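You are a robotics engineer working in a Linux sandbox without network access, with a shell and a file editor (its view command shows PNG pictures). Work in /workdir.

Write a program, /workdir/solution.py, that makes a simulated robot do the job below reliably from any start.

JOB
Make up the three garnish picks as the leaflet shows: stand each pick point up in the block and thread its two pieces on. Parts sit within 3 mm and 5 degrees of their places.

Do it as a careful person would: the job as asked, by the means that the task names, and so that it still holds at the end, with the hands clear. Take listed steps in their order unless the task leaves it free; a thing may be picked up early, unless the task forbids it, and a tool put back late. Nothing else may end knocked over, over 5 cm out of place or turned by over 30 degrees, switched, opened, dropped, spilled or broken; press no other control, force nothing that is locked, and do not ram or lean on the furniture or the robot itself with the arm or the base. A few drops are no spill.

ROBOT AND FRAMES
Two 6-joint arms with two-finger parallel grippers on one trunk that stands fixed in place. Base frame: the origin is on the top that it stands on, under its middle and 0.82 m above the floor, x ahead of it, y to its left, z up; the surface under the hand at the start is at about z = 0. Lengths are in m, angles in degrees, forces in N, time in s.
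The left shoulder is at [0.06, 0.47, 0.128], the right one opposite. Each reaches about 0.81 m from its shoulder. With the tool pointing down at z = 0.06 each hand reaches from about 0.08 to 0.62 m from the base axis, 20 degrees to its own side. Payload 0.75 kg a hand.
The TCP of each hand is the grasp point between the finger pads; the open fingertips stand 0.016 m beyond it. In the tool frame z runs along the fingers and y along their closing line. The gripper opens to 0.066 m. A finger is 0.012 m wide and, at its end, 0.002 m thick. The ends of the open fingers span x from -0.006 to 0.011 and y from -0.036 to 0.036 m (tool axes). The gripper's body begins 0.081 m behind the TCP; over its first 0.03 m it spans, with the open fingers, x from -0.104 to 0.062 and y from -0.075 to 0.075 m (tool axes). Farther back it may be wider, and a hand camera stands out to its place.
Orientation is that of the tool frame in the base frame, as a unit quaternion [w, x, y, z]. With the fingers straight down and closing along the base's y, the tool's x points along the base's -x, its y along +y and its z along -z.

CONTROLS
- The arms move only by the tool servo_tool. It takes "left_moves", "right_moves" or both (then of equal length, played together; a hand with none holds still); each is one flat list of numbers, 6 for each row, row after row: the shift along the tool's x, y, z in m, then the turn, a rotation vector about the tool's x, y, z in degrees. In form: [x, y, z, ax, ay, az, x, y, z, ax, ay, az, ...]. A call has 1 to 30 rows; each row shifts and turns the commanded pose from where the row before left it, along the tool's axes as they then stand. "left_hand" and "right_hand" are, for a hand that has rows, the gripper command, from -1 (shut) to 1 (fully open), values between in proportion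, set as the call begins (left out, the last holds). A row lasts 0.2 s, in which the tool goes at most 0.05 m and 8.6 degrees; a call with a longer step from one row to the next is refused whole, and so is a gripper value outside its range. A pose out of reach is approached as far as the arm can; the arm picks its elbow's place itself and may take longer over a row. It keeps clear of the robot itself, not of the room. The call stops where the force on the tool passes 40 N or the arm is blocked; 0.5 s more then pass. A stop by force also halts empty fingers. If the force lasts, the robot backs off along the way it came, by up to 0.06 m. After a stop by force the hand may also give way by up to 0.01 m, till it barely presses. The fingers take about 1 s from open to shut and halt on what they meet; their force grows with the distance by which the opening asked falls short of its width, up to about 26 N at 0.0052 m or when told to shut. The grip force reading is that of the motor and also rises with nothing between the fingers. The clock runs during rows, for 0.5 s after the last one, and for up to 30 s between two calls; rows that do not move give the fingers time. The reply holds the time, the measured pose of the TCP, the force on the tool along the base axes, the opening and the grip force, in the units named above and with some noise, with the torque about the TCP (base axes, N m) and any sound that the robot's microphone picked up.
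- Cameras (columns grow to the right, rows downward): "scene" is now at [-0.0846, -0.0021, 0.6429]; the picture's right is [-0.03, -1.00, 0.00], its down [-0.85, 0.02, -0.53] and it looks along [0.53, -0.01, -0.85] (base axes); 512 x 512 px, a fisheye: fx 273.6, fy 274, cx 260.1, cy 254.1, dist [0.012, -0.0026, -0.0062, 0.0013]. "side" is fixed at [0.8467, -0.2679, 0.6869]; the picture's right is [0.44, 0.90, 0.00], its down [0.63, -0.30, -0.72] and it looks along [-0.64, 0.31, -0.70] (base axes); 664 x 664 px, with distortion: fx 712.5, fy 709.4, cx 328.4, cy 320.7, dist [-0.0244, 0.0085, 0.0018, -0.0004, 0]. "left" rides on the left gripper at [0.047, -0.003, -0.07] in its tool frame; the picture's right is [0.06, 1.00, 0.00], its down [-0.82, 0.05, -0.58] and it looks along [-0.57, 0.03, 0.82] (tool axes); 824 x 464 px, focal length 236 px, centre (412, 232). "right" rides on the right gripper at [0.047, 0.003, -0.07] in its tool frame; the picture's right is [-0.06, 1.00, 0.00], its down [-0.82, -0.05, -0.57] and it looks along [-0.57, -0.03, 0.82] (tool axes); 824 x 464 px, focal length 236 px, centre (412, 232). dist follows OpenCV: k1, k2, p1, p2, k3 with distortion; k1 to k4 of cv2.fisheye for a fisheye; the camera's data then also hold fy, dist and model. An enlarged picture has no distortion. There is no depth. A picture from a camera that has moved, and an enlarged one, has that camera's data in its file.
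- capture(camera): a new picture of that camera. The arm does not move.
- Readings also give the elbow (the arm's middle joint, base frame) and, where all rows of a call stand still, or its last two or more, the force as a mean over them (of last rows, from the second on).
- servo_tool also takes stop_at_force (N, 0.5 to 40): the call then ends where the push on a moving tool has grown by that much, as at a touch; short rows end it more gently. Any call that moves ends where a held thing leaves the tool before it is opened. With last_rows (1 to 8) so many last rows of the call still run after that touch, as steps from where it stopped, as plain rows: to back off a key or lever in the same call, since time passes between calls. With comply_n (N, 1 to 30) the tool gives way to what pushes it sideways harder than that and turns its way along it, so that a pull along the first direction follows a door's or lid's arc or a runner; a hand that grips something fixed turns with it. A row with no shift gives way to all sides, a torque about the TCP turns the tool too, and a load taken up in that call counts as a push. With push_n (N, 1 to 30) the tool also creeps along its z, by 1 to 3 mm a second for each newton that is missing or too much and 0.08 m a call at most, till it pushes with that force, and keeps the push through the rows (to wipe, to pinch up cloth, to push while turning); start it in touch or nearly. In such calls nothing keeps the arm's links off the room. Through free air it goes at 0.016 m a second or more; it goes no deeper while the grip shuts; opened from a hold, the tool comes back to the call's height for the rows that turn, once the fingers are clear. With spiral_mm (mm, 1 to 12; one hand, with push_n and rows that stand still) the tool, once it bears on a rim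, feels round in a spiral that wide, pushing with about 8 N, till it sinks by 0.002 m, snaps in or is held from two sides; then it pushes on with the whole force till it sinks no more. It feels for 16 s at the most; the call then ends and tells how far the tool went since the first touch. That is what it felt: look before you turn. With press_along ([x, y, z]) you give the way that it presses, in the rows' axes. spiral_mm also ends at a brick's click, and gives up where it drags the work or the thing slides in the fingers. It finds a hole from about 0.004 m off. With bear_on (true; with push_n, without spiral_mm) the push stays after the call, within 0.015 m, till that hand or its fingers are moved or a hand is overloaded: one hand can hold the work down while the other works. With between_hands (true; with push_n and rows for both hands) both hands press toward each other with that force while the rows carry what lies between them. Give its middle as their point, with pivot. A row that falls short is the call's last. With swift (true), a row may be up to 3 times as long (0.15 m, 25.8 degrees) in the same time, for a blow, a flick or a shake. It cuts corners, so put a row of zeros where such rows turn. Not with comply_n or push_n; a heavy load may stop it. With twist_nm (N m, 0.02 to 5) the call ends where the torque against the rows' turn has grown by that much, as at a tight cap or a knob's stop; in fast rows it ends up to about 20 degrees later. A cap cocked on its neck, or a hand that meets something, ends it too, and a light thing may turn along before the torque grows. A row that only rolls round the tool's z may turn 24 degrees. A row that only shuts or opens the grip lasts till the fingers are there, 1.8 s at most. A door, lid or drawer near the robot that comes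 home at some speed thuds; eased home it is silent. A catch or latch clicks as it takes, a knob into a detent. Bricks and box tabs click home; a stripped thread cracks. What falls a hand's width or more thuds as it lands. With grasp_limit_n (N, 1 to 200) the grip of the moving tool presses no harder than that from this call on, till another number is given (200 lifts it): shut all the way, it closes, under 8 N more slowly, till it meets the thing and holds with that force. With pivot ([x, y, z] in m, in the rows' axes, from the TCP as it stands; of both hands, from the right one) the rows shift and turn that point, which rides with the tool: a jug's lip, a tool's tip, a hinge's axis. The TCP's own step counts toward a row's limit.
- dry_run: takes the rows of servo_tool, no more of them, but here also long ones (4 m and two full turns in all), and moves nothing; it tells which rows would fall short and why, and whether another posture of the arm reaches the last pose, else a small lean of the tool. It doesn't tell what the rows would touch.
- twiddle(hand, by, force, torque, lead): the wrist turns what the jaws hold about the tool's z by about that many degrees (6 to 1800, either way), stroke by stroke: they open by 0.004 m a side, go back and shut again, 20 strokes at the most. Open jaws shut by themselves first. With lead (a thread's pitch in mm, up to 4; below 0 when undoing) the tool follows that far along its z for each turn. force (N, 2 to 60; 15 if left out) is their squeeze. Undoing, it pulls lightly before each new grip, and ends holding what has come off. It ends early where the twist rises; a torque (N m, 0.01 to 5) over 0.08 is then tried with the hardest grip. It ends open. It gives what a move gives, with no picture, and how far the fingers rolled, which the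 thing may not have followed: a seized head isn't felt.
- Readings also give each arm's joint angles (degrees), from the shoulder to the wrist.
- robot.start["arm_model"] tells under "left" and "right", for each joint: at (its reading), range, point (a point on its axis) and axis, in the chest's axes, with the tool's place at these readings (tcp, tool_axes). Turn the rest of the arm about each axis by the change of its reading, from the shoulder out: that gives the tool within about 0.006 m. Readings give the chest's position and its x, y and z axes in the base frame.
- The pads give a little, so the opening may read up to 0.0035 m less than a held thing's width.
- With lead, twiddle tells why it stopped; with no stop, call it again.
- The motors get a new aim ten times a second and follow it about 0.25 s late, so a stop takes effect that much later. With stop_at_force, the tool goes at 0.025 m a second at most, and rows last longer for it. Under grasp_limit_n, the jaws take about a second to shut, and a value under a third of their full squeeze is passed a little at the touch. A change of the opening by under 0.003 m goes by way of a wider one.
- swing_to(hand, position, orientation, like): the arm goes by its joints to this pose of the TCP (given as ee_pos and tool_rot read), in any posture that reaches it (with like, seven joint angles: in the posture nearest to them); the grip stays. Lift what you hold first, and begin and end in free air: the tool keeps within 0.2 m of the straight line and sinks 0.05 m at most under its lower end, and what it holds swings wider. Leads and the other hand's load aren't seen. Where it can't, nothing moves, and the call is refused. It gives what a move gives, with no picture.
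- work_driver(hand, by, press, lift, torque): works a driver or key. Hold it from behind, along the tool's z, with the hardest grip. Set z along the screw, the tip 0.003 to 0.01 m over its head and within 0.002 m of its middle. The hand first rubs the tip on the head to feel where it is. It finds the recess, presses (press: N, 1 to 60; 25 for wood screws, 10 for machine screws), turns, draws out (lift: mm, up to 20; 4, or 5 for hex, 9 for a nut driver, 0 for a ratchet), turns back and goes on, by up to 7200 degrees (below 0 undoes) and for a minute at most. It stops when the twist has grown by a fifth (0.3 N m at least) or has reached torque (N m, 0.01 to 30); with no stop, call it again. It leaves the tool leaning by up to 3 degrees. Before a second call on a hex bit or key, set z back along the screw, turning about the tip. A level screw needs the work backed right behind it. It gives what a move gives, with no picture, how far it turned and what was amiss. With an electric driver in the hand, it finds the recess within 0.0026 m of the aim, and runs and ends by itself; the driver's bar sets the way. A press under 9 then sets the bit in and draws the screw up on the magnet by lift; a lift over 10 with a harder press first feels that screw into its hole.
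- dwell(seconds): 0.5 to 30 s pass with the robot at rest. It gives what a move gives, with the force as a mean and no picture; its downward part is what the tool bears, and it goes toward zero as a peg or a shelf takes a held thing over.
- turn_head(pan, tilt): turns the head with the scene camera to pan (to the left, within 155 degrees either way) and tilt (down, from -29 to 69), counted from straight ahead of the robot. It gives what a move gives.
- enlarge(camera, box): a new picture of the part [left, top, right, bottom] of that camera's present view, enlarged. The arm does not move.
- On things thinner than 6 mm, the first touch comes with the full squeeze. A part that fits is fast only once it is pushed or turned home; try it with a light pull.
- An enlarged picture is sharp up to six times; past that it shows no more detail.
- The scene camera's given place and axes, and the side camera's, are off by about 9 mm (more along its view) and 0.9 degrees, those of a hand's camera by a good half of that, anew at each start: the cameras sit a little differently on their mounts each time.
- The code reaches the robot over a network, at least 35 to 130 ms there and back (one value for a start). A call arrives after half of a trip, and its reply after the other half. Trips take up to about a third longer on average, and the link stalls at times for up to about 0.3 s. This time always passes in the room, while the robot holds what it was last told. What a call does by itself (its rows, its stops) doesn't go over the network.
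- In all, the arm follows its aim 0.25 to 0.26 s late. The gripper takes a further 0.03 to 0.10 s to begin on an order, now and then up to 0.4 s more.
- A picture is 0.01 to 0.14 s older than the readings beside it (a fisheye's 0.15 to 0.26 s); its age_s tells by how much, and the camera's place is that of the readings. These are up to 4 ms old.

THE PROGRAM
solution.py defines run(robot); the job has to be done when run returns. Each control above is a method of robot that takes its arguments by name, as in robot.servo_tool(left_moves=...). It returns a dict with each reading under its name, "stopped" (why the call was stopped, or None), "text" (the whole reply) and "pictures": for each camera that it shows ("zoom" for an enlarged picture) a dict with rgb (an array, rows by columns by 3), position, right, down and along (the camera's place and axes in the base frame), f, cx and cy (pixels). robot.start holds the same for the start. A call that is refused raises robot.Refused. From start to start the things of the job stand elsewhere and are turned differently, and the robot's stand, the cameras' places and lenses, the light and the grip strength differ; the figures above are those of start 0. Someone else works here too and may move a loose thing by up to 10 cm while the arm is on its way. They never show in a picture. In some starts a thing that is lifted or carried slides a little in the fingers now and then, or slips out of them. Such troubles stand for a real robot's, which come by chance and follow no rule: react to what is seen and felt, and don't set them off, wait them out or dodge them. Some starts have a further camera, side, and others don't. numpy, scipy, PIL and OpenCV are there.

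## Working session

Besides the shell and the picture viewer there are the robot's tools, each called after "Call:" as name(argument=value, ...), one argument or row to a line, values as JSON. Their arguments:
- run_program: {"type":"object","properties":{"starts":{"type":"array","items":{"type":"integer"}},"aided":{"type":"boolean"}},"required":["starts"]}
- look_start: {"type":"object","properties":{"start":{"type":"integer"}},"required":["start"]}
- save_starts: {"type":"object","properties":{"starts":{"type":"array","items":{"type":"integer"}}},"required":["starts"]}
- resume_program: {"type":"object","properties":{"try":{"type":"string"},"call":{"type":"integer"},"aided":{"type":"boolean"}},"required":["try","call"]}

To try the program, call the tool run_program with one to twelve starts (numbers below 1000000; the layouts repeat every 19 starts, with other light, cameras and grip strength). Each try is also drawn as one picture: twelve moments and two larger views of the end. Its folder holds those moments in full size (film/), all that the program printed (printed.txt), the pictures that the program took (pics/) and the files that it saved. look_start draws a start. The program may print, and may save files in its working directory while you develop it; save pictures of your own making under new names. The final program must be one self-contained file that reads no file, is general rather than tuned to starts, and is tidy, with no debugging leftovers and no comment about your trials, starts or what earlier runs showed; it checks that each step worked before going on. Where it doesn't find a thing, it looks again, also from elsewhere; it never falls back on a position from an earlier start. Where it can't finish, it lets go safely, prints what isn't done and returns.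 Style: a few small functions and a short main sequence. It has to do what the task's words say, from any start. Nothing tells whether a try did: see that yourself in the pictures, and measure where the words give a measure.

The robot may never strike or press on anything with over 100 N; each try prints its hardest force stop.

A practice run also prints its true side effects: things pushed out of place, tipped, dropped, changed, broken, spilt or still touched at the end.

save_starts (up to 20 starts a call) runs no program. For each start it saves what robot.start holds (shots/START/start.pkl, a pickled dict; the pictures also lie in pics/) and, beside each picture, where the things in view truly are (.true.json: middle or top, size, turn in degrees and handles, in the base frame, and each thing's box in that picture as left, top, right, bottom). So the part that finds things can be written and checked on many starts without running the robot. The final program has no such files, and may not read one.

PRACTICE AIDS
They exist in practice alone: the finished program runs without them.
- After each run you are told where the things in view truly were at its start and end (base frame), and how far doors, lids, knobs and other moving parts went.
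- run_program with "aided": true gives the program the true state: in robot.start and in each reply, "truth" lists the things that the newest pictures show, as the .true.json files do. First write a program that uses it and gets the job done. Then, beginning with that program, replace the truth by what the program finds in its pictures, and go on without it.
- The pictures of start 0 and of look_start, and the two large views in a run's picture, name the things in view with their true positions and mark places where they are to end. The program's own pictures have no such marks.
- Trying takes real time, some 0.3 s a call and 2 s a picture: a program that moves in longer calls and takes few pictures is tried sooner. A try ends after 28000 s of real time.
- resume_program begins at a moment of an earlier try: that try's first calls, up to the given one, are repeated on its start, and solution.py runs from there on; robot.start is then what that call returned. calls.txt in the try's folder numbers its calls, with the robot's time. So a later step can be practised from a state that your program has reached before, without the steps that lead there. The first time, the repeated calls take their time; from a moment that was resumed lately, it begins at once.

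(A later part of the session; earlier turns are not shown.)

```bash
cd /workdir && cat src/g_arm.py src/j_skill.py
```

```text
# ---- The arms ----

class Setback(Exception):
    """A step did not work and has to be tried afresh."""


def snap(robot, camera, box=None):
    if box is None:
        return robot.capture(camera=camera)['pictures'][camera]
    return robot.enlarge(camera=camera, box=box)['pictures']['zoom']


def box_around(pixels, picture, most):
    """The part of a picture that holds these pixels, to be enlarged `most` times at most."""
    size = np.array(picture['rgb'].shape[1::-1])
    low, high = np.clip(pixels.min(0), 0, size), np.clip(pixels.max(0), 0, size)
    half = size / 2 * np.clip(((high - low) / size).max(), 1 / most, 1)
    middle = np.clip((low + high) / 2, half, size - half)
    return np.r_[middle - half, middle + half].round().astype(int).tolist()


class Arm:
    """One arm with its camera. Poses are true ones: the errors of the readings are measured and taken out."""

    def __init__(self, robot, side):
        self.robot, self.side, self.lens = robot, side, robot.start['pictures'][side]
        self.base = self.shoulder = shift([0.06, 0.47 if side == 'left' else -0.47, 0.128])
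        self.offsets, self.cast, self.load = np.zeros(6), np.ones(3), None
        self.read(robot.start)
        self.mount = self.listed_mount = inv(self.pose) @ camera_pose(self.lens)
        self.aim, self.lags = self.joints, []
        self.set_aim(self.joints)

    def read(self, reply):
        listed = shift(reply[self.side + '_ee_pos'])
        listed[:3, :3] = Rotation.from_quat(np.roll(reply[self.side + '_tool_rot'], -1)).as_matrix()
        self.joints, self.opening = inverse(inv(self.shoulder) @ listed), reply[self.side + '_grip_width']

    @property
    def pose(self):
        return self.pose_at(self.joints)

    def pose_at(self, joints):
        return self.base @ forward(joints + self.offsets)

    def joints_for(self, pose):
        return inverse(inv(self.base) @ pose) - self.offsets

    def leeway(self, pose):
        """How far the joints stay from their ends at this pose; below zero it is out of reach."""
        joints = self.joints_for(pose)
        return (np.minimum(joints - JOINT_RANGE[0], JOINT_RANGE[1] - joints) / [1, 1, 1.6, 1, 1, 1]).min(-1)

    def send(self, aims, **options):
        """Leads the motors' aim through these joint angles, one row each."""
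        for first in range(0, len(aims), 30):
            part = np.vstack([self.aim, aims[first:first + 30]])
            rows = to_step(inv(forward(part[:-1])) @ forward(part[1:])) / np.repeat([1, DEG], 3)
            reply = self.robot.servo_tool(**{self.side + '_moves': rows.ravel().tolist()}, **options)
            self.read(reply)
            self.aim = self.joints + self.lag(self.joints, 0) if reply['stopped'] or 'push_n' in options else part[-1]
            if reply['stopped']:
                self.load = None if 'left the tool' in reply['stopped'] else self.load
                raise Setback(f"the {self.side} arm was stopped: {reply['stopped']}")

    def set_aim(self, aim):
        """Gives the motors their aim outright; rows can only shift it."""
        pose = self.shoulder @ forward(aim)
        with suppress(self.robot.Refused):
            self.read(self.robot.swing_to(hand=self.side, position=place(pose).tolist(),
                                          orientation=np.roll(Rotation.from_matrix(pose[:3, :3]).as_quat(), 1).tolist()))
            self.aim = aim

    def loads(self, joints, way):
        """For each joint: one, the lever of the hand's weight, and the way it turns."""
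        heights = (forward(joints + np.vstack([np.zeros(6), 1e-4 * np.eye(6)])) @ shift(-0.12 * Z))[:, 2, 3]
        return np.c_[np.ones(6), (heights[1:] - heights[0]) / 1e-4 / 0.2, way * np.ones(6)]

    def lag(self, joints, way):
        """How far the joints rest behind their aim from sag and friction, learnt from the moves so far."""
        matrix, vector = np.tile(np.diag([0.02, 0.02, 1]), (6, 1, 1)), np.outer(FRICTION, Z)
        for age, (loads, lag, valid) in enumerate(reversed(self.lags)):
            weighted = loads * (valid * 0.95 ** age)[:, None]
            matrix, vector = matrix + weighted[..., None] * loads[:, None], vector + weighted * lag[:, None]
        return dot(np.linalg.solve(matrix, vector[..., None])[..., 0], self.loads(joints, way))

    def follow(self, path, pace=1.0):
        """Runs along a finely divided path of joint angles through free air."""
        steps = to_step(inv(forward(path[:-1])) @ forward(path[1:]))
        effort = np.max([norm(steps[:, :3]) / 0.03, norm(steps[:, 3:]) / (6 * DEG),
                         np.abs(np.diff(path, axis=0)).max(1) / (7 * DEG)], 0) / pace + 1e-9
        marks = np.linspace(0, 1, int(1.25 * effort.sum()) + 3)
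        marks = (marks - 0.04 * np.sin(2 * np.pi * marks)) * effort.sum()
        rows = np.array([np.interp(marks, np.r_[0, effort.cumsum()], joint) for joint in path.T]).T
        last = rows[-1] - rows[max(0, len(rows) - 5)]
        way = np.tanh(last / (0.15 * DEG))
        blend = np.minimum(np.arange(len(rows)) / 2, 1)[:, None]
        aims = rows + (1 - blend) * (self.aim - rows[0]) + blend * self.lag(rows[-1], way)
        self.send(np.vstack([aims[1:], aims[-1] + WAKE, [aims[-1]] * 5]))
        self.lags.append((self.loads(rows[-1], way), self.aim - self.joints, np.abs(last) > 1.5 * DEG))

    def swing_to(self, joints):
        self.follow(np.linspace(self.joints, joints, 40))

    def glide(self, pose, pace=0.4):
        """Goes straight to a pose."""
        step = to_step(inv(self.pose) @ pose)
        self.follow(self.joints_for(self.pose @ to_pose(np.linspace(0 * step, step, 20))), pace)

    def settle(self, pose, within, point=0 * Z):
        """Nudges the joints through their friction until a point of the tool is that close to its place."""
        goal, trim, before = self.joints_for(pose), 0, 0
        for attempt in range(12):
            if norm(place((self.pose - pose) @ shift(point))) < within * (1 + attempt / 10):
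                return
            way = np.tanh((goal - self.joints) / (0.04 * DEG))
            trim, before = np.where(way * before > 0, trim + 0.8 * (goal - self.joints), 0), way
            aim = goal + self.lag(goal, 0.85 * way) + trim.clip(-DEG, DEG)
            self.send([aim + WAKE] + [aim] * 5)
        raise Setback(f'the {self.side} hand does not come to its place')

    def open_to(self, width, **options):
        self.send([self.aim] * 7, **{self.side + '_hand': float(np.clip(width / 0.033 - 1, -1, 1))}, **options)

    def look(self, points=None, most=4):
        """A view from the hand, enlarged around the given points, with the fingers ruled out."""
        box = None
        if points is not None:
            box = box_around(View(self.lens, self.pose @ self.mount, self.cast).project(points), self.lens, most)
        picture = snap(self.robot, self.side, box)
        self.joints = inverse(inv(self.shoulder) @ camera_pose(picture) @ inv(self.listed_mount))
        view = View(picture, self.pose @ self.mount, self.cast)
        for corners in finger_corners(FINGER, self.opening - 0.6 * MM) + finger_corners(KNUCKLE, self.opening):
            view.hide(corners, self.pose)
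        return view

    def find_mount(self):
        """Measures the camera's tint, and where it sits on the hand from how it sees the fingers."""
        picture = snap(self.robot, self.side)
        self.cast = colour_cast(picture)
        pose, share = fit(fingers(self.opening), [View(picture, self.listed_mount, self.cast)],
                          scatter(np.eye(4), doubt(6, 0), 100), 5 * MM, doubt(10, 0.3))
        if share < 0.45:
            raise Setback(f'the {self.side} camera does not make out its fingers')
        self.mount = inv(pose) @ self.listed_mount

    def calibrate(self, sightings, block, mount):
        """Fits the base, the joints' zeros and the camera's mount to sightings of the block. Gives their misfits."""
        joints, seen = map(np.array, zip(*sightings))
        scale = np.r_[doubt(8, 0.8), np.ones(6) * 2 * DEG, doubt(1, 0.2)]

        def misfit(values):
            base, self.offsets, camera = (values * scale).reshape(3, 6)
            self.base, self.mount = self.shoulder @ to_pose(base), mount @ to_pose(camera)
            errors = to_step(inv(block) @ self.pose_at(joints) @ self.mount @ seen) / doubt(0.3, 0.2)
            return np.r_[errors.ravel(), values]
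        return norm(misfit(least_squares(misfit, np.zeros(18), loss='soft_l1').x)[:-18].reshape(-1, 6))


# ---- Skills ----

def travel(arm, table, joints):
    """Swings the arm to these joint angles in an arc just high enough to clear everything."""
    along, obstacles = np.linspace(0, 1, 60)[:, None], table.obstacles()
    line = arm.joints + (joints - arm.joints) * (1 - np.cos(np.pi * along)) / 2
    arcs = np.array([[0, -lift, fold, 0, 0, 0] for lift in (0, 4, 8, 14, 22, 32) for fold in (0, -15, 15)]) * DEG
    paths = line + np.sin(np.pi * along) * arcs[:, None]
    costs = crowding(arm.pose_at(paths), arm.opening, obstacles, 30 * MM, arm.load).mean(1) + 0.05 * norm(arcs)
    costs += 10 * np.abs(paths - paths.clip(*JOINT_RANGE)).mean(1).max(1)
    arm.follow(paths[costs.argmin()])


def park(arm, table):
    if norm(arm.joints - PARKED) > 5 * DEG:
        travel(arm, table, PARKED)
        arm.set_aim(PARKED + arm.lag(PARKED, 0))


def learn_arm(arm, table):
    """Calibrates an arm by looking at the block from postures that differ as much as can be."""
    park(arm, table)
    arm.find_mount()
    table.survey()
    block, mount, options = table.block, arm.mount, outlooks(arm, table, place(table.block))
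    tour, sightings = [options[0]], []
    while len(tour) < 9:
        tour.append(options[norm((options[:, None] - tour) * [2, 2, 1.5, 1, 1.5, 0.4]).min(1).argmax()])
    while tour:
        travel(arm, table, tour.pop(0))
        view = arm.look(surroundings(Thing(BLOCK, block)))
        with suppress(Setback):
            sightings.append((arm.joints, inv(view.pose) @ table.find(BLOCK, [view])))
            misfits = arm.calibrate(sightings, block, mount)
        tour.sort(key=lambda joints: np.abs(joints - arm.joints).max())
    park(arm, table)
    moved = table.find(BLOCK, [table.look(surroundings(Thing(BLOCK, block)))]) - block
    if len(sightings) < 6 or np.sort(misfits)[-2] > 6 or norm(place(moved)) > 2 * MM:
        raise Setback(f'the {arm.side} arm could not be calibrated')


def search(arms, table):
    """Looks for the next part from the head, and failing that from the hands."""
    table.survey()
    behind_block = place(table.block) * [1.2, 1.2, 0]
    for point in [behind_block] + [np.array([x, y, 0]) for y in (0, 0.3, -0.3) for x in (0.45, 0.15)]:
        arm = arms[int(point[1] < 0)]
        for joints in [] if table.due() else outlooks(arm, table, point)[:1]:
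            travel(arm, table, joints)
            table.seek([arm.look()], arm.look)
            park(arm, table)
    if not table.due():
        raise Setback('the next part is nowhere to be seen')


def held(arm):
    """The load as a thing in the room, provided that the fingers still feel it."""
    if not arm.load or arm.opening < 0.4 * width(arm.load):
        arm.load = None
        raise Setback(f'the {arm.side} hand is empty')
    return Thing(arm.load.shape, arm.pose @ arm.load.pose)


def in_hand(arm):
    """Measures how the load sits in the fingers."""
    shape, pose = sight(arm.look, held(arm), doubt(1.5, 6), 0.25)[0]
    arm.load = Thing(shape, inv(arm.pose) @ pose)


def fetch(table, move):
    """Looks at a part from above, takes hold of it and lifts it."""
    arm = move.arm
    if move.cost > 5 * DOABLE:
        raise Setback(f'the {move.thing.shape.name} cannot be reached')
    arm.open_to(0.04)
    travel(arm, table, arm.joints_for(shift(HOVER) @ move.grasp))
    table.forget(move.thing)
    table.misses.append(middle(move.thing))
    seen, view = sight(arm.look, move.thing, ROUGH)
    table.misses.pop()
    thing = table.rested(seen, view) if norm(middle(table.rested(seen, view)) - middle(seen)) < 6 * MM else seen
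    grasp, obstacles = nearest(arm, np.concatenate(grasps(thing))), table.obstacles()
    load = Thing(thing.shape, inv(grasp) @ thing.pose)
    cost = awkwardness(arm, grasp[None], HOVER, width(load) + GAPE, obstacles) + best_goal(arm, load, move.goal, obstacles)[0]
    if cost + norm(to_step(inv(arm.pose) @ grasp)[3:]) > move.cost + 0.5:
        table.loose.append(thing)
        raise Setback(f'the {thing.shape.name} lies otherwise than it seemed')
    arm.open_to(width(load) + GAPE)
    arm.glide(shift(HOVER / 2) @ grasp)
    arm.settle(shift(HOVER / 2) @ grasp, 2 * MM)
    try:
        arm.glide(shift(1.5 * MM * Z) @ grasp, 0.2)
        arm.settle(grasp, 0.8 * MM)
        arm.open_to(0, grasp_limit_n=200 if thing.shape is PICK else 7)
        arm.load = load
    finally:
        arm.glide(shift(HOVER) @ grasp)
    in_hand(arm)


def carry(arm, table, goal):
    """Brings the load over its goal. Gives the tool's pose at the goal."""
    cost, pose = best_goal(arm, arm.load, goal, table.obstacles())
    if cost > 5 * DOABLE:
        raise Setback(f'the {arm.load.shape.name} cannot be placed as it is held')
    travel(arm, table, arm.joints_for(shift(goal.rise) @ pose))
    return pose


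def nearest(arm, poses):
    """The tool pose that takes the least turning from here."""
    return poses[norm(to_step(inv(arm.pose) @ poses)[:, 3:]).argmin()]


def holding_at(arm, pose):
    return nearest(arm, releases(arm.load, pose))


def let_go(arm):
    opening, arm.load = width(arm.load) + GAPE, None
    arm.open_to(opening)


def stand(arm, table, socket):
    """Feels the held pick into its socket."""
    pick = table.block @ seat(socket, 0)
    pose = holding_at(arm, pick @ shift((SOCKET_DEPTH + 3 * MM) * Z))
    arm.glide(shift(12 * MM * axis(pick)) @ pose)
    confirm([table.look, arm.look], Thing(BLOCK, table.block), doubt(0.4, 0.15), 0.2)
    arm.glide(shift(2 * MM * axis(pick)) @ pose, 0.2)
    arm.settle(pose, 0.8 * MM, place(arm.load.pose))
    with suppress(Setback):
        arm.send([arm.aim] * 2, push_n=3, spiral_mm=5, press_along=(-axis(arm.load.pose)).tolist())
    if norm(place(inv(pick) @ held(arm).pose) * [0.7, 0.7, 1]) > 8 * MM:
        raise Setback('the pick did not go into its socket')


def thread(arm, table, socket):
    """Lines the held piece up with the pick's point and slides it down."""
    pick = confirm([arm.look, table.look], Thing(POINT, table.block @ seat(socket, 0)), doubt(0.3, 1), 0.2)
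    goal, piece = goal_at(pick, socket, table.done[socket]), arm.load.shape

    def over_point(mm):
        return pick @ shift((PICK_LENGTH + piece.half + mm * MM) * Z)
    arm.glide(holding_at(arm, over_point(7)))
    arm.settle(holding_at(arm, over_point(3)), MM, place(arm.load.pose))
    arm.glide(holding_at(arm, over_point(-12)), 0.1)
    in_hand(arm)
    if norm(place(inv(over_point(-12)) @ held(arm).pose) * [1, 1, 0.7]) > 5 * MM:
        raise Setback(f'the {piece.name} did not go onto the point')
    arm.glide(shift(place(goal.poses - held(arm).pose)) @ arm.pose, 0.15)


def mount(arm, table, socket):
    """Puts the load in its place at a socket and checks that it stays there."""
    level = table.done[socket]
    part = Thing(held(arm).shape, table.block @ seat(socket, level))
    carry(arm, table, goal_at(table.block @ seat(socket, 0), socket, level))
    in_hand(arm)
    above = arm.pose
    try:
        (thread if level else stand)(arm, table, socket)
        let_go(arm)
        close_up = arm.look(surroundings(part))
    finally:
        arm.glide(above, 0.3)
    park(arm, table)
    confirm([lambda points: close_up, table.look], part if level else Thing(POINT, part.pose), doubt(1, 2))
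    table.done[socket] += 1


def lay_down(arm, table, goal):
    pose = carry(arm, table, goal)
    arm.glide(shift(4 * MM * Z) @ pose, 0.2)
    with suppress(Setback):
        arm.settle(shift(MM * Z) @ pose, MM)
    let_go(arm)
    arm.glide(shift(goal.rise) @ pose)


# ---- The job ----

def stand_by(arms, table):
    """Lays down whatever is held and takes both arms out of the way."""
    for arm in arms:
        if arm.load:
            lay_down(arm, table, Goal(rests(table, arm.load.shape), HOVER))
        park(arm, table)


def advance(arms, table):
    """Brings the next part to its place, or else to where it can be taken better."""
    stand_by(arms, table)
    search(arms, table)
    socket, move = next_move(arms, table)
    detour = relay(arms, table, socket, move)
    fetch(table, detour or move)
    if detour:
        lay_down(detour.arm, table, detour.goal)
    else:
        persist(mount, move.arm, table, socket, tries=3)


def persist(action, *arguments, tries=6):
    for _ in range(tries - 1):
        with suppress(Setback):
            return action(*arguments)
    return action(*arguments)


def run(robot):
    arms, done = [Arm(robot, side) for side in ('left', 'right')], [0, 0, 0]
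    try:
        for arm in arms:
            persist(arm.swing_to, PARKED)
        table = persist(Table, robot, done)
        for arm in arms:
            persist(learn_arm, arm, table)
        try:
            for _ in range(30):
                if min(done) < 3:
                    persist(advance, arms, table)
        finally:
            persist(stand_by, arms, table)
    except (Setback, robot.Refused) as trouble:
        print(f'Giving up: {trouble}.')
    for drink, parts, count in zip(DRINKS, RECIPE, done):
        print(f'{drink}:', 'not done, lacks ' + ', '.join(part.name for part in parts[count:]) if count < 3 else 'done')
```

```bash
cd /workdir && cat src/a_geo.py src/b_kin.py src/c_shape.py src/d_things.py src/e_fit.py src/f_spot.py
```

```text
from collections import Counter, namedtuple
from contextlib import suppress
from functools import cache
from itertools import chain, islice, permutations, product

import cv2
import numpy as np
from scipy.optimize import least_squares
from scipy.spatial.transform import Rotation

MM, DEG = 0.001, np.pi / 180
X, Y, Z = np.eye(3)


# ---- Geometry: poses are 4 x 4 matrices, and every helper also takes stacks of them ----

def norm(v):
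    return np.sqrt(dot(v, v))


def dot(a, b):
    return np.einsum('...i,...i->...', a, b)


def unit(v):
    return v / (norm(v)[..., None] + 1e-12)


def shift(vector):
    vector = np.asarray(vector, float)
    pose = np.tile(np.eye(4), vector.shape[:-1] + (1, 1))
    pose[..., :3, 3] = vector
    return pose


def turn(axis, angle=1.0):
    vector = np.asarray(angle, float)[..., None] * axis
    pose = shift(0 * vector)
    pose[..., :3, :3] = Rotation.from_rotvec(vector.reshape(-1, 3)).as_matrix().reshape(vector.shape + (3,))
    return pose


def to_pose(step):
    return shift(step[..., :3]) @ turn(step[..., 3:])


def to_step(pose):
    angles = Rotation.from_matrix(pose[..., :3, :3].reshape(-1, 3, 3)).as_rotvec()
    return np.concatenate([place(pose), angles.reshape(place(pose).shape)], -1)


def place(pose):
    return pose[..., :3, 3]


def axis(pose):
    return pose[..., :3, 2]


def apply(pose, points):
    return points @ np.swapaxes(pose[..., :3, :3], -1, -2) + pose[..., None, :3, 3]


def swing(a, b):
    """The shortest turn that takes direction a to direction b."""
    return turn(unit(np.cross(a, b)), angle(a, b))


def angle(a, b):
    return np.arctan2(norm(np.cross(a, b)), dot(a, b))


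inv = np.linalg.inv


# ---- Kinematics of an arm, from its shoulder ----

UPPER_ARM, FOREARM, WRIST = np.array([0.05955, 0, 0.3]), 0.3, 0.1997
JOINT_RANGE = np.array([[-168, -98, 17, -165, 14, -168], [168, 66, 172, 165, 122, 168]]) * DEG
FRICTION = np.array([0.25, 0.55, 0.35, 0.1, 0.1, 0.2]) * DEG
WAKE = np.array([0, 0, 0, 0, 0, 2]) * DEG  # A roll that makes the motors heed a very small change of aim.
PARKED = np.array([0, -30, 100, 0, 110, 0]) * DEG


def forward(joints):
    a, b, c, d, e, f = np.moveaxis(joints, -1, 0)
    return (turn(Z, a) @ turn(Y, b) @ shift(UPPER_ARM) @ turn(Y, c) @ shift(FOREARM * Z)
            @ turn(Z, d) @ turn(Y, e) @ turn(Z, f) @ shift(WRIST * Z))


def inverse(pose):
    x, y, z = np.moveaxis(place(pose) - WRIST * axis(pose), -1, 0)
    span, upper, kink = np.sqrt(x * x + y * y + z * z), norm(UPPER_ARM), angle(UPPER_ARM, Z)
    rise = np.arccos(np.clip((upper ** 2 + span ** 2 - FOREARM ** 2) / (2 * upper * span), -1, 1))
    bend = np.arccos(np.clip((span ** 2 - upper ** 2 - FOREARM ** 2) / (2 * upper * FOREARM), -1, 1))
    a, b, c = np.arctan2(y, x), np.arctan2(np.hypot(x, y), z) - rise - kink, bend + kink
    rest = turn(Y, -b - c) @ turn(Z, -a) @ pose
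    return np.stack([a, b, c, np.arctan2(rest[..., 1, 2], rest[..., 0, 2]), angle(axis(rest), Z),
                     np.arctan2(rest[..., 2, 1], -rest[..., 2, 0])], -1)


# ---- Shapes: what the things look like, as edges in their own frame and a colour ----

def crease(start, end, face, other_face, count, rounding=0.0):
    """Rows of point, tangent, the two faces that meet there and the rounding of the edge."""
    start, end = np.array(start, float), np.array(end, float)
    return [np.r_[start + t * (end - start), (end - start) / count, face, other_face, r]
            for t, r in zip((np.arange(count) + 1) / (count + 1), np.broadcast_to(rounding, count))]


def polygon(corners, count, face=Z):
    return [row for a, b in zip(corners, np.roll(corners, -1, 0)) for row in crease(a, b, face, face, count)]


def rectangle(middle, half_x, half_y):
    return np.array(middle) + np.array([[1, 1, 0], [-1, 1, 0], [-1, -1, 0], [1, -1, 0]]) * [half_x, half_y, 0]


def circle(count):
    return turn(Z, np.arange(count) * 2 * np.pi / count)[:, :3, 0]


def box(half_x, half_y, height, rounding, count):
    rows, corners = [], rectangle(rounding * Z, half_x - rounding, half_y - rounding)
    for a, b in zip(corners, np.roll(corners, -1, 0)):
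        wall, up = np.cross(unit(b - a), Z), (height - 2 * rounding) * Z
        rows += crease(a, b, wall, -Z, count, rounding) + crease(b + up, a + up, wall, Z, count, rounding)
        rows += crease(b, b + up, wall, unit(b - a), round(height / 3), rounding)
    return rows


def rim(radius, height, face, count, slope=None):
    """A round edge on a flat face: of a hole, or, given the slope of the wall, of a solid."""
    way = 2 * np.pi * radius / count * (-1 if slope is None else 1)
    return [np.r_[radius * out + height * face, way * np.cross(face, out), face,
                  0.9 * face if slope is None else unit(out + slope * face), 0] for out in circle(count)]


class Shape:
    """Edges come in mm. Colour is a range of log green, log red/green and log blue/green."""

    inset = 0.4 * MM, 1.5 * MM

    def __init__(self, name, creases, colour, contrast=0.15, inner=1.0):
        rows = np.array(creases)
        self.name, self.colour, self.contrast, self.inner = name, np.array(colour, np.float32).T, contrast, inner
        self.points, self.tangents, self.rounding = rows[:, :3] * MM, rows[:, 3:6] * MM, rows[:, 12] * MM
        self.faces, self.bounds = (rows[:, 6:9], rows[:, 9:12]), (self.points.min(0), self.points.max(0))

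    def likeness(self, rgb):
        colours = np.log(rgb) @ np.float32([[0, 1, 0], [1, -1, -1], [0, 0, 1]])
        outside = (colours - np.clip(colours, *self.colour)) / np.float32([0.3, 0.08, 0.08])
        return np.exp(-dot(outside, outside))

    def outline(self, eyes):
        """For each eye: edge points, their outward normals, seen lengths, and which lie inside the silhouette."""
        sight = unit(eyes[:, None] - self.points)
        front, other = (dot(sight, face) > 0 for face in self.faces)
        across = np.cross(self.tangents, sight) * np.where(front, 1, -1)[..., None]
        inner = front & other & (dot(*self.faces) < 0.99)
        bulge = unit(np.where(inner[..., None], sum(self.faces), across)) * self.rounding[:, None]
        return self.points + bulge, unit(across), norm(across) * np.where(inner, self.inner, front | other), inner


class Piece(Shape):
    """A barrel with two flat ends and a hole along z."""

    inset = 2 * MM, 2 * MM

    def __init__(self, name, radius, half, colour, contrast, end=6.3, hole=4):
        tall = half / np.sqrt(1 - (end / radius) ** 2)
        slope = half / end * (radius / tall) ** 2
        ends = [row for up in (Z, -Z) for row in rim(end, half, up, 20, slope) + rim(hole, half, up, 16)]
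        super().__init__(name, ends, colour, contrast)
        self.radius, self.half, self.radii = radius * MM, half * MM, np.array([radius, radius, tall]) * MM
        self.bounds = np.outer([-1, 1], [radius, radius, half]) * MM

    def outline(self, eyes):
        far = norm(eyes / self.radii)[:, None, None]
        ball = apply(swing(Z, eyes / self.radii), circle(40) * np.sqrt(np.abs(1 - far ** -2)) + Z / far)
        points = ball * self.radii
        lengths = norm(points - np.roll(points, 1, 1)) * (np.abs(points[..., 2]) < self.half)
        wall = points, unit(ball / self.radii), lengths, lengths < 0
        return [np.concatenate(pair, 1) for pair in zip(super().outline(eyes), wall)]


def block_edges():
    rows = []
    for x, y, _ in SOCKETS / MM:
        rows += polygon(rectangle([x, y, 0], 9.4, 9.4), 6) + polygon(rectangle([x, y, 0], 6.4, 6.4)[::-1], 4)
        rows += polygon(rectangle([x, -25, 0.35], 31, 8), 7)
    return rows


def shaft_edges(start):
    rows, tip = [], PICK_LENGTH / MM * Z
    for side in (X, -X):
        rows += crease(start * Z, tip - 9 * Z, side, -side, 20, 1.4)
        rows += 2 * crease(tip - 9 * Z, tip, side, -side, 5, np.linspace(1.25, 0.45, 5))
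        rows += 2 * crease(tip - side, tip + side, np.cross(Z, side), np.cross(Z, side), 1)
    return rows


def finger_corners(corners, opening):
    """The given corners of one finger (mm), for both fingers in the tool frame."""
    return [(corners * MM + opening / 2 * Y) * [1, side, 1] for side in (1, -1)]


def fingers(opening):
    left, right = finger_corners(FINGER[:5], opening)
    rows = [row for line in (left[::-1] / MM, right / MM) for a, b in zip(line, line[1:])
            for row in crease(a, b, -Z, -Z, min(12, int(2 * norm(b - a))))]
    return Shape('fingers', rows, [(2, 4.4), (-0.15, 0.12), (-0.12, 0.12)])


SOCKETS = np.array([[-70, 8, 0], [0, 8, 0], [70, 8, 0]]) * MM
SOCKET_DEPTH, BLOCK_HEIGHT, BOARD_HEIGHT, HANDLE, PICK_LENGTH = np.array([16, 36, 10, 26, 104]) * MM
FINGER = np.array([[-27.2, 7.05, -53.3], [-2.2, 0, 15.7], [7.7, 0, 15.7], [7.7, 1.37, 15.7], [17.1, 22.9, -31.8],
                   [18.7, 5.7, -38.3], [-27, 30, -53]])
KNUCKLE = np.array([[x, y, z] for x, z in ((19, -37), (26, -45), (27, -58), (15, -78), (-30, -78), (-28, -56))
                    for y in (6.8, 45)])

BLOCK = Shape('block', block_edges(), [(4.6, 6), (-0.05, 0.3), (-1.2, -0.14)])
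BOARD = Shape('board', box(250, 95, 10, 1, 16), [(3.5, 6), (-1.5, -0.22), (-0.1, 0.25)], inner=0)
BAMBOO = [(3.4, 6), (-0.12, 0.28), (-0.6, -0.16)]
PICK = Shape('pick', box(5.9, 5.9, HANDLE / MM, 1, 5) + shaft_edges(HANDLE / MM), BAMBOO, 0.08, inner=0.3)
POINT = Shape("pick's point", shaft_edges(62), BAMBOO, 0.08)
GREEN = Piece('green olive', 10.2, 13.1, [(2, 6), (-0.25, 0.03), (-3, -0.35)], 0.12)
BLACK = Piece('black olive', 9.8, 12, [(2, 4.5), (0.06, 0.35), (0, 0.15)], 0.12)
CHERRY = Piece('cherry', 11, 10, [(2, 6), (0.5, 3), (-0.1, 0.35)], 0.12)
ONION = Piece('onion', 10.5, 9.75, [(3.9, 6), (-0.02, 0.09), (-0.35, -0.16)], 0.06)
LEAFLET = Shape('leaflet', [row for x in (-138, 0, 138) for row in polygon(rectangle([x, 0, 0], 60, 23), 12)],
                [(2, 5), (0.08, 0.5), (-0.3, -0.03)])
GLASS = Shape('glass', polygon(41 * circle(48), 1) + polygon(39 * circle(48)[::-1], 1),
              [(2, 4.9), (-0.1, 0.1), (-0.1, 0.1)])


# ---- Vision ----

class View:
    """A picture freed of its tint, with the pose of its camera."""

    def __init__(self, picture, pose, cast):
        rgb = cv2.GaussianBlur((picture['rgb'] / cast).astype(np.float32), (0, 0), 0.7) + 10
        self.image = np.dstack([rgb, np.ones_like(rgb[..., 0])])
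        self.pose, self.focal, self.centre = pose, picture['f'], np.array([picture['cx'], picture['cy']]) - 0.5

    def project(self, points, pose=np.eye(4)):
        local = apply(inv(self.pose) @ pose, points)
        return local[..., :2] / np.maximum(local[..., 2:], MM) * self.focal + self.centre

    def sample(self, pixels):
        """The colours at these pixels, and whether each is in sight."""
        grid = pixels.reshape(len(pixels), -1, 2).astype(np.float32)
        values = cv2.remap(self.image, grid, None, cv2.INTER_LINEAR, borderValue=(250, 250, 250, 0))
        values = values.reshape(pixels.shape[:-1] + (4,))
        return values[..., :3], values[..., 3] > 0.99

    def hide(self, corners, pose):
        """Rules out what lies behind a convex body."""
        mask = np.ones(self.image.shape[:2], np.uint8)
        cv2.fillConvexPoly(mask, cv2.convexHull(self.project(corners, pose).round().astype(np.int32)), 0)
        self.image[..., 3] *= mask


def find_edges(shape, poses, view, reach):
    """Searches across the outline. Gives how each point moves with the pose, its offset to the
    likeliest edge, that edge's strength, the length it stands for, and the search step."""
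    points, normals, lengths, inner = shape.outline(place(inv(poses) @ view.pose))
    pixels = view.project(points, poses)
    way = (view.project(points + 0.1 * MM * normals, poses) - pixels) / (0.1 * MM)
    step = np.maximum(reach / 5, np.maximum(0.8 / (norm(way) + 1), 0.15 * MM))
    line = np.float32(pixels[:, :, None] + (way * step[..., None])[:, :, None] * np.arange(-7, 8)[:, None])
    colours, seen = view.sample(line)
    jump = norm(colours[:, :, 2:] - colours[:, :, :-2])
    before, here, after = jump[..., :-2], jump[..., 1:-1], jump[..., 2:]
    contrast = norm(np.log(colours[:, :, 3:-1] / colours[:, :, 1:-3])) ** 2
    inset = np.float32(way * (2 * step).clip(*shape.inset)[..., None])[:, :, None]
    inside, outside = (shape.likeness(view.sample(line[:, :, 2:-2] + side * inset)[0]) for side in (-1, 1))
    strength = (0.25 + 0.75 * inside) * np.where(inner[..., None], 0.8, 1 - 0.5 * outside)
    strength *= contrast / (contrast + shape.contrast ** 2)
    strength *= (here >= before) & (here >= after) & seen[..., :-4] & seen[..., 4:]
    where = np.arange(-5, 6) + np.clip((after - before) / (np.abs(4 * here - 2 * (before + after)) + 1e-6), -0.5, 0.5)
    best = np.argmax(strength / (1 + (where / 5) ** 2), -1)[..., None]
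    where, strength = (np.take_along_axis(values, best, -1)[..., 0] for values in (where, strength))
    slopes = np.concatenate([normals, np.cross(points, normals)], -1)
    return slopes, where * step, strength, lengths * seen[..., 5:10].all(-1), step


def fit(shape, views, guesses, reach, spread):
    """Pulls each guessed pose onto the edges in the views, from up to `reach` away; `spread` is how far the
    first guess may be off in its six freedoms. Gives the best pose and the share of its outline that was found."""
    poses, home, stiffness = guesses, inv(guesses[0]), np.diag(spread ** -2 + doubt(20, 15) ** -2)
    reach = reach * 0.5 ** (np.arange(len(poses)) % 3)[:, None]
    views = [view for view in views if view.sample(view.project(shape.points, poses[:1]))[1].any()] or views[:1]
    for stage, span in enumerate(np.r_[1, 0.75 ** np.arange(8), 0, 0]):
        found = zip(*(find_edges(shape, poses, view, span * reach) for view in views))
        slopes, offsets, strength, lengths, steps = (np.concatenate(part, 1) for part in found)
        pull, misses = to_step(home @ poses) / spread ** 2, offsets
        trust = strength * np.sqrt(lengths / MM) / (steps ** 2 + (0.4 * MM) ** 2)
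        for width in (6, 2.5, 1.2):
            weighted = np.swapaxes(slopes * (trust / (1 + (misses / steps / width) ** 2) ** 2)[..., None], 1, 2)
            change = np.linalg.solve(weighted @ slopes + stiffness, weighted @ offsets[..., None] - pull[..., None])
            misses = offsets - (slopes @ change)[..., 0]
        poses = poses @ to_pose(change[..., 0])
        support = (lengths * strength / (1 + (misses / steps) ** 4)).sum(1)
        share = support / np.maximum(0.8 * lengths.sum(1) + 0.2 * lengths.sum(1).max(), 0.25 * norm(shape.tangents).sum())
        score = share - 0.02 * np.log1p(norm(to_step(home @ poses) / spread) ** 2)
        keep = np.argsort(-score)[:max(6, len(poses) // (2 if stage > 1 else 1))]
        poses, reach, share = poses[keep], reach[keep], share[keep]
    return poses[0], share[0]


def scatter(pose, spread, count):
    steps = np.random.default_rng(0).normal(size=(count, 6)) * spread
    steps[0] = 0
    return pose @ to_pose(steps)


def doubt(mm, degrees):
    return np.r_[np.ones(3) * mm * MM, np.ones(3) * degrees * DEG]


def camera_pose(picture):
    pose = shift(picture['position'])
    pose[:3, :3] = Rotation.from_matrix(np.array([picture[k] for k in ('right', 'down', 'along')]).T).as_matrix()
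    return pose


def colour_cast(picture):
    """The camera's tint, taken from the white counter."""
    pixels = picture['rgb'][::3, ::3].reshape(-1, 3).astype(float)
    pixels = pixels[pixels.max(1) < 248]
    pixels = pixels[pixels.min(1) >= np.percentile(pixels.min(1), 80)]
    return np.median(pixels / pixels[:, 1:2], 0)


def all_axes(count):
    """Turns that spread z evenly over the upper half of the sphere."""
    index = np.arange(count)
    return turn(Z, index * 137.5 * DEG) @ turn(Y, np.arccos(1 - index / (count - 1)))


CELL = 2 * MM
COUNTER = np.stack(np.meshgrid(np.arange(0, 0.74, CELL), np.arange(-0.8, 0.55, CELL), 0, indexing='ij'), -1)[:, :, 0]
LYING = turn(Y, 90 * DEG) @ shift(-PICK_LENGTH / 2 * Z)
# Height at which a thing is sought, how far inside and outside its outline to probe (mm), turns tried, least match.
SEARCH = {BOARD: (5, 8, 8, 90, 0.3), BLOCK: (42, 1.5, 3, 90, 0.15), LEAFLET: (40, 8, 8, 90, 0.25),
          GLASS: (92, 1, 4, 1, 0.22), PICK: (14, 1.5, 4, 90, 0.25),
          **dict.fromkeys([GREEN, BLACK, CHERRY, ONION], (17, 5, 7, 1, 0.35))}


def spot(shape, views):
    """Matches the shape's outline on a plan of the counter. Yields rough poses, the best first."""
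    height, inside, outside = np.array(SEARCH[shape][:3]) * MM
    turns, least = SEARCH[shape][3:]
    posture = LYING if shape is PICK else np.eye(4)
    samples = [view.sample(view.project(COUNTER + height * Z)) for view in views]
    plan = sum(shape.likeness(colours) * seen for colours, seen in samples) / np.maximum(sum(s[1] for s in samples), 1)
    plan = cv2.GaussianBlur(plan.astype(np.float32), (0, 0), 0.7)
    points, normals, lengths, inner = (part[0] for part in shape.outline(apply(inv(posture), 100 * Z[None])))
    probes = np.r_[points - inside * normals, points + outside * normals]
    weights = np.r_[lengths * ~inner, -lengths * ~inner] / (lengths * ~inner).sum()
    poses = turn(Z, np.arange(turns) * 2 * np.pi / turns) @ posture
    best, which = np.zeros_like(plan), np.zeros(plan.shape, int)
    for index, cells in enumerate(np.round(apply(poses, probes)[..., :2] / CELL).astype(int)):
        kernel = np.zeros(2 * np.abs(cells).max(0) + 1, np.float32)
        np.add.at(kernel, tuple((cells + np.abs(cells).max(0)).T), weights)
        match = cv2.filter2D(plan, -1, kernel, borderType=cv2.BORDER_REPLICATE)
        which[match > best], best = index, np.maximum(best, match)
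    while best.max() > least:
        cell = np.unravel_index(best.argmax(), best.shape)
        yield shift(COUNTER[cell] + height * Z) @ poses[which[cell]]
        cv2.circle(best, (int(cell[1]), int(cell[0])), 8, 0, -1)
```

```bash
cd /workdir && cat src/i_plan.py; cat hdr.py dev.py sub.py build.py
```

```text
# ---- Planning ----

# The hand as balls (x, y, z and radius in mm, tool frame): one finger from its pad outward, and the rest.
FINGER_BALLS = np.array([[-1, 1, 14.5, 1.3], [6.5, 1, 14.5, 1.3], [-3, 2.8, 8, 2.3], [7, 2.8, 8, 2.3], [-4, 5, 0, 4],
                         [7, 5, 0, 4], [-6, 8, -12, 6.5], [7, 8, -12, 6.5], [-9, 12.5, -28, 9.5], [8, 12.5, -28, 9.5],
                         [-13, 21, -50, 15], [13, 21, -50, 15], [-13, 23, -70, 16], [13, 23, -70, 16]])
BODY_BALLS = np.array([[x, y, -94, 15] for x in (-12, 12) for y in (-62, -38, -13, 13, 38, 62)]
                      + [[x, y, z, r] for x, z, r in ((-92, -108, 15), (-98, -125, 18), (-65, -125, 22)) for y in (-16, 16)]
                      + [[50, 0, -73, 14], [35, 0, -85, 13], [0, 0, -130, 40], [0, 0, -165, 40], [0, 0, -200, 40]])
FINGERTIP, PAD = np.array([[2.75, 0, 15.7], [2.5, 0, 9.5]]) * MM
PICK_GRIP, GAPE, HOVER, DOABLE = 21 * MM, 10 * MM, 45 * MM * Z, 1.0
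SPINS = turn(Z, np.arange(0, 360, 15) * DEG)
Goal = namedtuple('Goal', 'poses rise')  # The poses in which a part may be let go, and the way up from them.
Move = namedtuple('Move', 'cost arm thing grasp goal')


def hand_at(point, azimuth, tilt, held=PAD):
    """A tool pose with `held` at the point and the fingers leaning toward the azimuth."""
    return shift(point) @ turn(Z, azimuth) @ turn(Y, np.pi - tilt) @ shift(-held)


def crowding(poses, opening, obstacles, room=4 * MM, load=None):
    """A cost for each tool pose: none with room to spare, one where the hand touches something."""
    sides = [np.c_[side, FINGER_BALLS[:, 3] * MM] for side in finger_corners(FINGER_BALLS[:, :3], opening)]
    carried = [np.pad(surroundings(load, 0), ((0, 0), (0, 1)))] if load else []
    balls = np.vstack([BODY_BALLS * MM] + sides + carried)
    centres = apply(poses, balls[:, :3])
    gaps = [((distance(body, centres) - balls[:, 3]) / (room + 0.7 * balls[:, 3])).min(-1) for body in obstacles]
    return (np.maximum(1 - np.array(gaps), 0) ** 3).sum(0)


def awkwardness(arm, poses, rise, opening, obstacles):
    """A cost for coming down by `rise` to each tool pose."""
    way = shift(np.linspace(0, 1, 5)[:, None, None] ** 2 * rise) @ poses
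    leeway = arm.leeway(way).min(0)
    cost = np.where(leeway > 0, np.maximum(1 - leeway / (20 * DEG), 0) ** 2, 50 - leeway)
    cost[leeway > 0] += crowding(way[:, leeway > 0], opening, obstacles).max(0)
    return cost


def grasps(thing):
    """The tool poses that take hold of a thing across its axis or by its flat ends, grouped by their tilt."""
    turns = np.arange(0, 360, 15) * DEG
    endwise = np.abs(np.sin(turns)) * norm(axis(thing.pose)[:2])
    if thing.shape is PICK:
        point, held, turns = place(thing.pose @ shift(PICK_GRIP * Z)) + 0.5 * MM * Z, FINGERTIP, turns[::12]
    else:
        point, held, turns = place(thing.pose), PAD, turns[(endwise < 0.24) | (endwise > 0.98)]
    return [hand_at(point, heading(axis(thing.pose)) + turns, tilt * DEG, held) for tilt in range(-50, 51, 10)]


def releases(load, poses):
    """The tool poses that put a load (a thing in the tool frame) in these poses, whichever way round."""
    ways_round = SPINS[::6] if load.shape is PICK else np.concatenate([SPINS, SPINS @ turn(X, np.pi)])
    return (poses.reshape(-1, 1, 4, 4) @ ways_round @ inv(load.pose)).reshape(-1, 4, 4)


def best_goal(arm, load, goal, obstacles):
    """The least cost of bringing a load to the goal, and the tool's pose there."""
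    poses = releases(load, goal.poses)
    poses = poses[np.argsort(poses[:, 2, 2])][:max(1, (poses[:, 2, 2] < -0.3).sum())]
    costs = awkwardness(arm, poses, goal.rise, width(load) + GAPE, obstacles)
    costs += 0.6 * (poses[:, 2, 0] + 0.4) ** 2 + 50 * (poses[:, 2, 2] > -0.3)
    return costs.min(), poses[costs.argmin()]


def best_move(arms, thing, goal, obstacles):
    """The arm and grasp that best bring a thing to the goal."""
    best = Move(np.inf, arms[0], thing, None, goal)
    for arm, poses in product(arms, grasps(thing)):
        costs = awkwardness(arm, poses, HOVER, width(thing) + GAPE, obstacles)
        costs += 0.02 * norm(arm.joints_for(poses)[:, [3, 5]])
        for index in np.argsort(costs)[:3]:
            if costs[index] < min(best.cost, 50):
                onward = best_goal(arm, Thing(thing.shape, inv(poses[index]) @ thing.pose), goal, obstacles)[0]
                best = min(best, Move(costs[index] + onward, arm, thing, poses[index], goal), key=cost_of)
    return best


def cost_of(move):
    return move.cost


def goal_at(pick, socket, level):
    """The goal of a part, given the pose of the pick in its socket."""
    if level == 0:
        return Goal(pick @ shift(4 * MM * Z), 0.09 * axis(pick))
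    release = inv(seat(socket, 0)) @ seat(socket, level) @ shift(12 * MM * Z)
    return Goal(pick @ release, (PICK_LENGTH + 32 * MM - release[2, 3]) * axis(pick))


def move_to(arms, table, socket, things, standing=()):
    """The best move of one of these things to a socket, with picks taken to stand in further sockets."""
    goal = goal_at(table.block @ seat(socket, 0), socket, table.done[socket])
    more = [part for other in standing for part in solids_of(Thing(PICK, table.block @ seat(other, 0)))]
    return min((best_move(arms, thing, goal, table.obstacles(but=thing) + more) for thing in things), key=cost_of)


def next_move(arms, table):
    """The next socket and its move, chosen so that no pick bars the way of a later one."""
    due = table.due()
    if min(table.done) > 0:
        moves = {socket: move_to(arms, table, socket, table.parts_for(socket)) for socket in due}
        return min(moves.items(), key=lambda item: item[1].cost)
    options = [[pick] for pick in table.all_of(PICK)] + [[Thing(PICK, pose) for pose in rests(table, PICK)[:12:3]]]
    move = cache(lambda socket, option, standing: move_to(arms, table, socket, options[option], standing))

    def total(plan):
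        return sum(min(move(socket, pick, plan[0][:index]).cost, move(socket, -1, plan[0][:index]).cost + DOABLE)
                   for index, (socket, pick) in enumerate(zip(*plan)))
    sockets, picks = min(product(permutations(due), permutations(range(len(options) - 1))), key=total)
    return sockets[0], move(sockets[0], picks[0], ())


def rests(table, shape):
    """Poses in which a part can be laid down in the open, those with the most room first."""
    spots = COUNTER[70:215:10, 280:520:10].reshape(-1, 3)
    edge = distance(solid(table.known[BOARD], 0 * Z, [250, 95, 500]), spots)
    spots = spots + np.outer(edge < 0, BOARD_HEIGHT * Z)
    room = np.min([distance(body, spots) for body in table.obstacles()[2:]] + [2 * np.abs(edge)], 0)
    spots = spots[np.argsort(0.1 * norm(spots - [0.3, 0, 0]) - np.minimum(room, 0.1))[:40:5]]
    if shape is PICK:
        return (shift(spots[:, None] + 6 * MM * Z) @ SPINS[::2] @ LYING).reshape(-1, 4, 4)
    lying = shift(spots[:, None] + shape.radius * Z) @ SPINS[:12:3] @ turn(Y, np.pi / 2)
    return np.concatenate([shift(spots + shape.half * Z), lying.reshape(-1, 4, 4)])


def relay(arms, table, socket, move):
    """For a move that cannot well be done: a move to a resting place from which it can."""
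    if move.cost > DOABLE:
        shape, obstacles = move.thing.shape, table.obstacles(but=move.thing)
        poses = rests(table, shape)
        costs = np.array([best_move(arms, Thing(shape, pose), move.goal, obstacles).cost for pose in poses])
        detour = best_move(arms, move.thing, Goal(poses[costs < costs.min() + 0.2], HOVER), obstacles)
        return detour if detour.cost + costs.min() + 0.3 < move.cost else None


def outlooks(arm, table, point):
    """Joint angles from which the hand's camera has a clear view of a point, the steepest first."""
    azimuth, tilt, lean, away = np.array(list(product(range(0, 360, 20), (-30, 0, 20, 40), (-25, 0, 25), (0.11, 0.19)))).T
    poses = hand_at(point, azimuth * DEG, tilt * DEG, 0 * Z) @ turn(X, lean * DEG) @ shift(-0.01 * X - away[:, None] * Z)
    poses = poses[arm.leeway(poses) > 3 * DEG]
    poses = poses[crowding(poses, arm.opening, table.obstacles(), 50 * MM) < 0.01]
    return arm.joints_for(poses[np.argsort(poses[:, 2, 2] + 0.02 * np.abs(arm.joints_for(poses)[:, 5]))])
import sys; sys.path.insert(0,'/workdir')
import dev, core; from dev import P,st,d,truth
dev.install()
from core import *
import pickle,time,resource,traceback
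dev.after(Arm,'calibrate',lambda r,a,*k: len(r)>7 and P('cal',r,d(a.shoulder,a.base),a.offsets/DEG))
dev.after(Arm,'settle',lambda r,a,p,*k: P('settle',(place(a.pose)-place(p))*1e3,d(p,a.pose)[3:]))
dev.after(Arm,'glide',lambda r,a,p,*k: P('glide',(place(a.pose)-place(p))*1e3,d(p,a.pose)[3:]))
dev.after(Arm,'open_to',lambda r,a,w,**k: P('open %.1f -> %.1f'%(w*1e3,a.opening*1e3)))
_lags=open('lags.pkl','wb')
dev.after(Arm,'follow',lambda r,a,path,*k: (pickle.dump((st.n,a.side,path[[0,-1]],a.aim,a.joints,a.lags[-1],k),_lags),_lags.flush()))
dev.after(core,'next_move',lambda r,*a: P('NEXT',r[0],r[1].arm.side,r[1].thing.shape.name,'%.2f'%r[1].cost,place(r[1].thing.pose),None if r[1].grasp is None else round(np.arcsin(-r[1].grasp[2,0])/DEG)))
dev.after(core,'relay',lambda r,*a: r and P('RELAY',r.arm.side,'%.2f'%r.cost))
dev.after(core,'carry',lambda r,a,*k: P('carry tilt %.0f'%(angle(axis(r),-Z)/DEG),a.joints/DEG))
dev.after(core,'stand',lambda r,a,t,k: P('STOOD',place(inv(t.block@seat(k,0))@a.pose@a.load.pose)*1e3))
dev.after(core,'in_hand',lambda r,a: P('load',place(a.load.pose)*1e3,axis(a.load.pose)))
_adv=core.advance
def advance(arms,table):
    dev.save(table.done,arms,table); _adv(arms,table)
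core.advance=advance
def full(robot):
    try: core.run(robot)
    except Exception: P('CRASH',traceback.format_exc()); raise
    P('END cpu %.0f'%time.process_time(),'MB',resource.getrusage(0).ru_maxrss//1024)
"""dev instrumentation: logs fits, pictures, truth"""
import os
os.environ.setdefault('OPENBLAS_NUM_THREADS','1')
import core, pickle, time, sys, traceback, numpy as np, cv2
cv2.setNumThreads(1)
np.set_printoptions(precision=2, suppress=True, linewidth=250)
class S: pass
st = S(); st.n = 0; st.clock = 0; st.truth = {}; st.f = None; st.pic = 0; st.last = None
def P(*a):
    if st.f is None: st.f = open('log.txt', 'w')
    print('[%d %.0f]' % (st.n, st.clock), *a, file=st.f, flush=True)
class Robot:
    def __init__(s, r): s.r = r; s.start = r.start; s.Refused = r.Refused; os.makedirs('my', exist_ok=True)
    def __getattr__(s, name):
        def call(**k):
            r = getattr(s.r, name)(**k); st.n += 1; st.clock = r.get('clock', st.clock)
            if 'truth' in r: st.truth = r['truth']
            if 'left_ee_pos' in r or 'right_ee_pos' in r: st.last = r
            if r.get('stopped'): P('STOPPED', name, r['stopped'])
            for key in r:
                if 'sound' in key or 'hear' in key: P('SOUND', key, r[key])
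            for p in (r.get('pictures') or {}).values():
                p['id'] = st.n; cv2.imwrite('my/%d.png' % st.n, p['rgb'][..., ::-1], [cv2.IMWRITE_PNG_COMPRESSION, 1])
                pickle.dump({k: v for k, v in p.items() if k != 'rgb'}, open('my/%d.pkl' % st.n, 'wb'))
            return r
        return call
def d(a, b): return core.to_step(core.inv(a) @ b) / core.doubt(1, 1)
def truth(name, near=None):
    t = [t for t in st.truth if name in t['name'] and not (name == 'pick' and 'block' in t['name'])]
    if near is not None: t = sorted(t, key=lambda t: np.linalg.norm(t['centre'] - near))[:1]
    return [(x['centre'], x.get('yaw'), x.get('tilt')) for x in t]
def install(quiet=('survey','learn_arm','__init__')):
    vi, vh, ft = core.View.__init__, core.View.hide, core.fit; out = open('fits.pkl', 'wb'); cnt = [0]
    def init(s, p, pose, cast): vi(s, p, pose, cast); s.meta = (p.get('id'), pose, cast, [])
    def hide(s, c, pose): vh(s, c, pose); s.meta[3].append((c, pose))
    def fit(shape, views, guesses, *a, **k):
        r = ft(shape, views, guesses, *a, **k); fr = sys._getframe(1); who = fr.f_code.co_name + '<' + fr.f_back.f_code.co_name
        pickle.dump((shape.name, who, [v.meta for v in views], guesses, a, k, r), out); out.flush()
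        if not any(q in who for q in quiet): P('  fit#%d' % cnt[0], who, shape.name, '%.2f' % r[1], d(guesses[0], r[0]))
        cnt[0] += 1
        return r
    core.View.__init__, core.View.hide, core.fit = init, hide, fit
    si = core.Setback.__init__
    def sinit(s, *a): si(s, *a); P('SETBACK', *a)
    core.Setback.__init__ = sinit
def after(obj, name, f):
    g = getattr(obj, name)
    def w(*a, **k):
        r = g(*a, **k); f(r, *a, **k); return r
    setattr(obj, name, w)
# checkpoints
import copyreg
def _shape(n): return [s for s in vars(core).values() if isinstance(s, core.Shape) and s.name == n][0]
def _rob(): return st.robot
for c in (core.Shape, core.Piece): copyreg.pickle(c, lambda s: (_shape, (s.name,)))
copyreg.pickle(Robot, lambda r: (_rob, ()))
def save(tag, *obj): pickle.dump((st.n, st.truth, obj), open('ck_%d.pkl' % st.n, 'wb')); P('CHECKPOINT', tag)
def restore(robot, path):
    st.robot = robot; st.n, st.truth, obj = pickle.load(open('/workdir/runs/' + path, 'rb')); return obj
def startno(): return int(os.getcwd().split('start')[-1].split('_')[0])
def side(robot, point, size=110, cam=None):
    """zoom of the side camera about a point"""
    try:
        if not hasattr(st, 'side'): st.side = robot.capture(camera='side')['pictures']['side']
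    except robot.Refused: st.side = None
    if st.side is None: return
    l = core.apply(core.inv(core.camera_pose(st.side)), point[None])[0]; u = l[:2] / l[2] * st.side['f'] + [st.side['cx'], st.side['cy']]
    u = np.clip(u, size / 2, 664 - size / 2)
    robot.enlarge(camera='side', box=[int(x) for x in (*(u - size / 2), *(u + size / 2))]); P('side pic', st.n)
def sub(f,a,b):
    import glob
    f=glob.glob('/workdir/src/'+f+'*')[0] if '.' not in f else f
    s=open(f).read(); assert s.count(a)==1,(f,a,s.count(a)); open(f,'w').write(s.replace(a,b))
import glob
src=''.join(open(f).read() for f in sorted(glob.glob('/workdir/src/*.py')))
open('/workdir/core.py','w').write(src); print(len(src.splitlines()),'lines')
```

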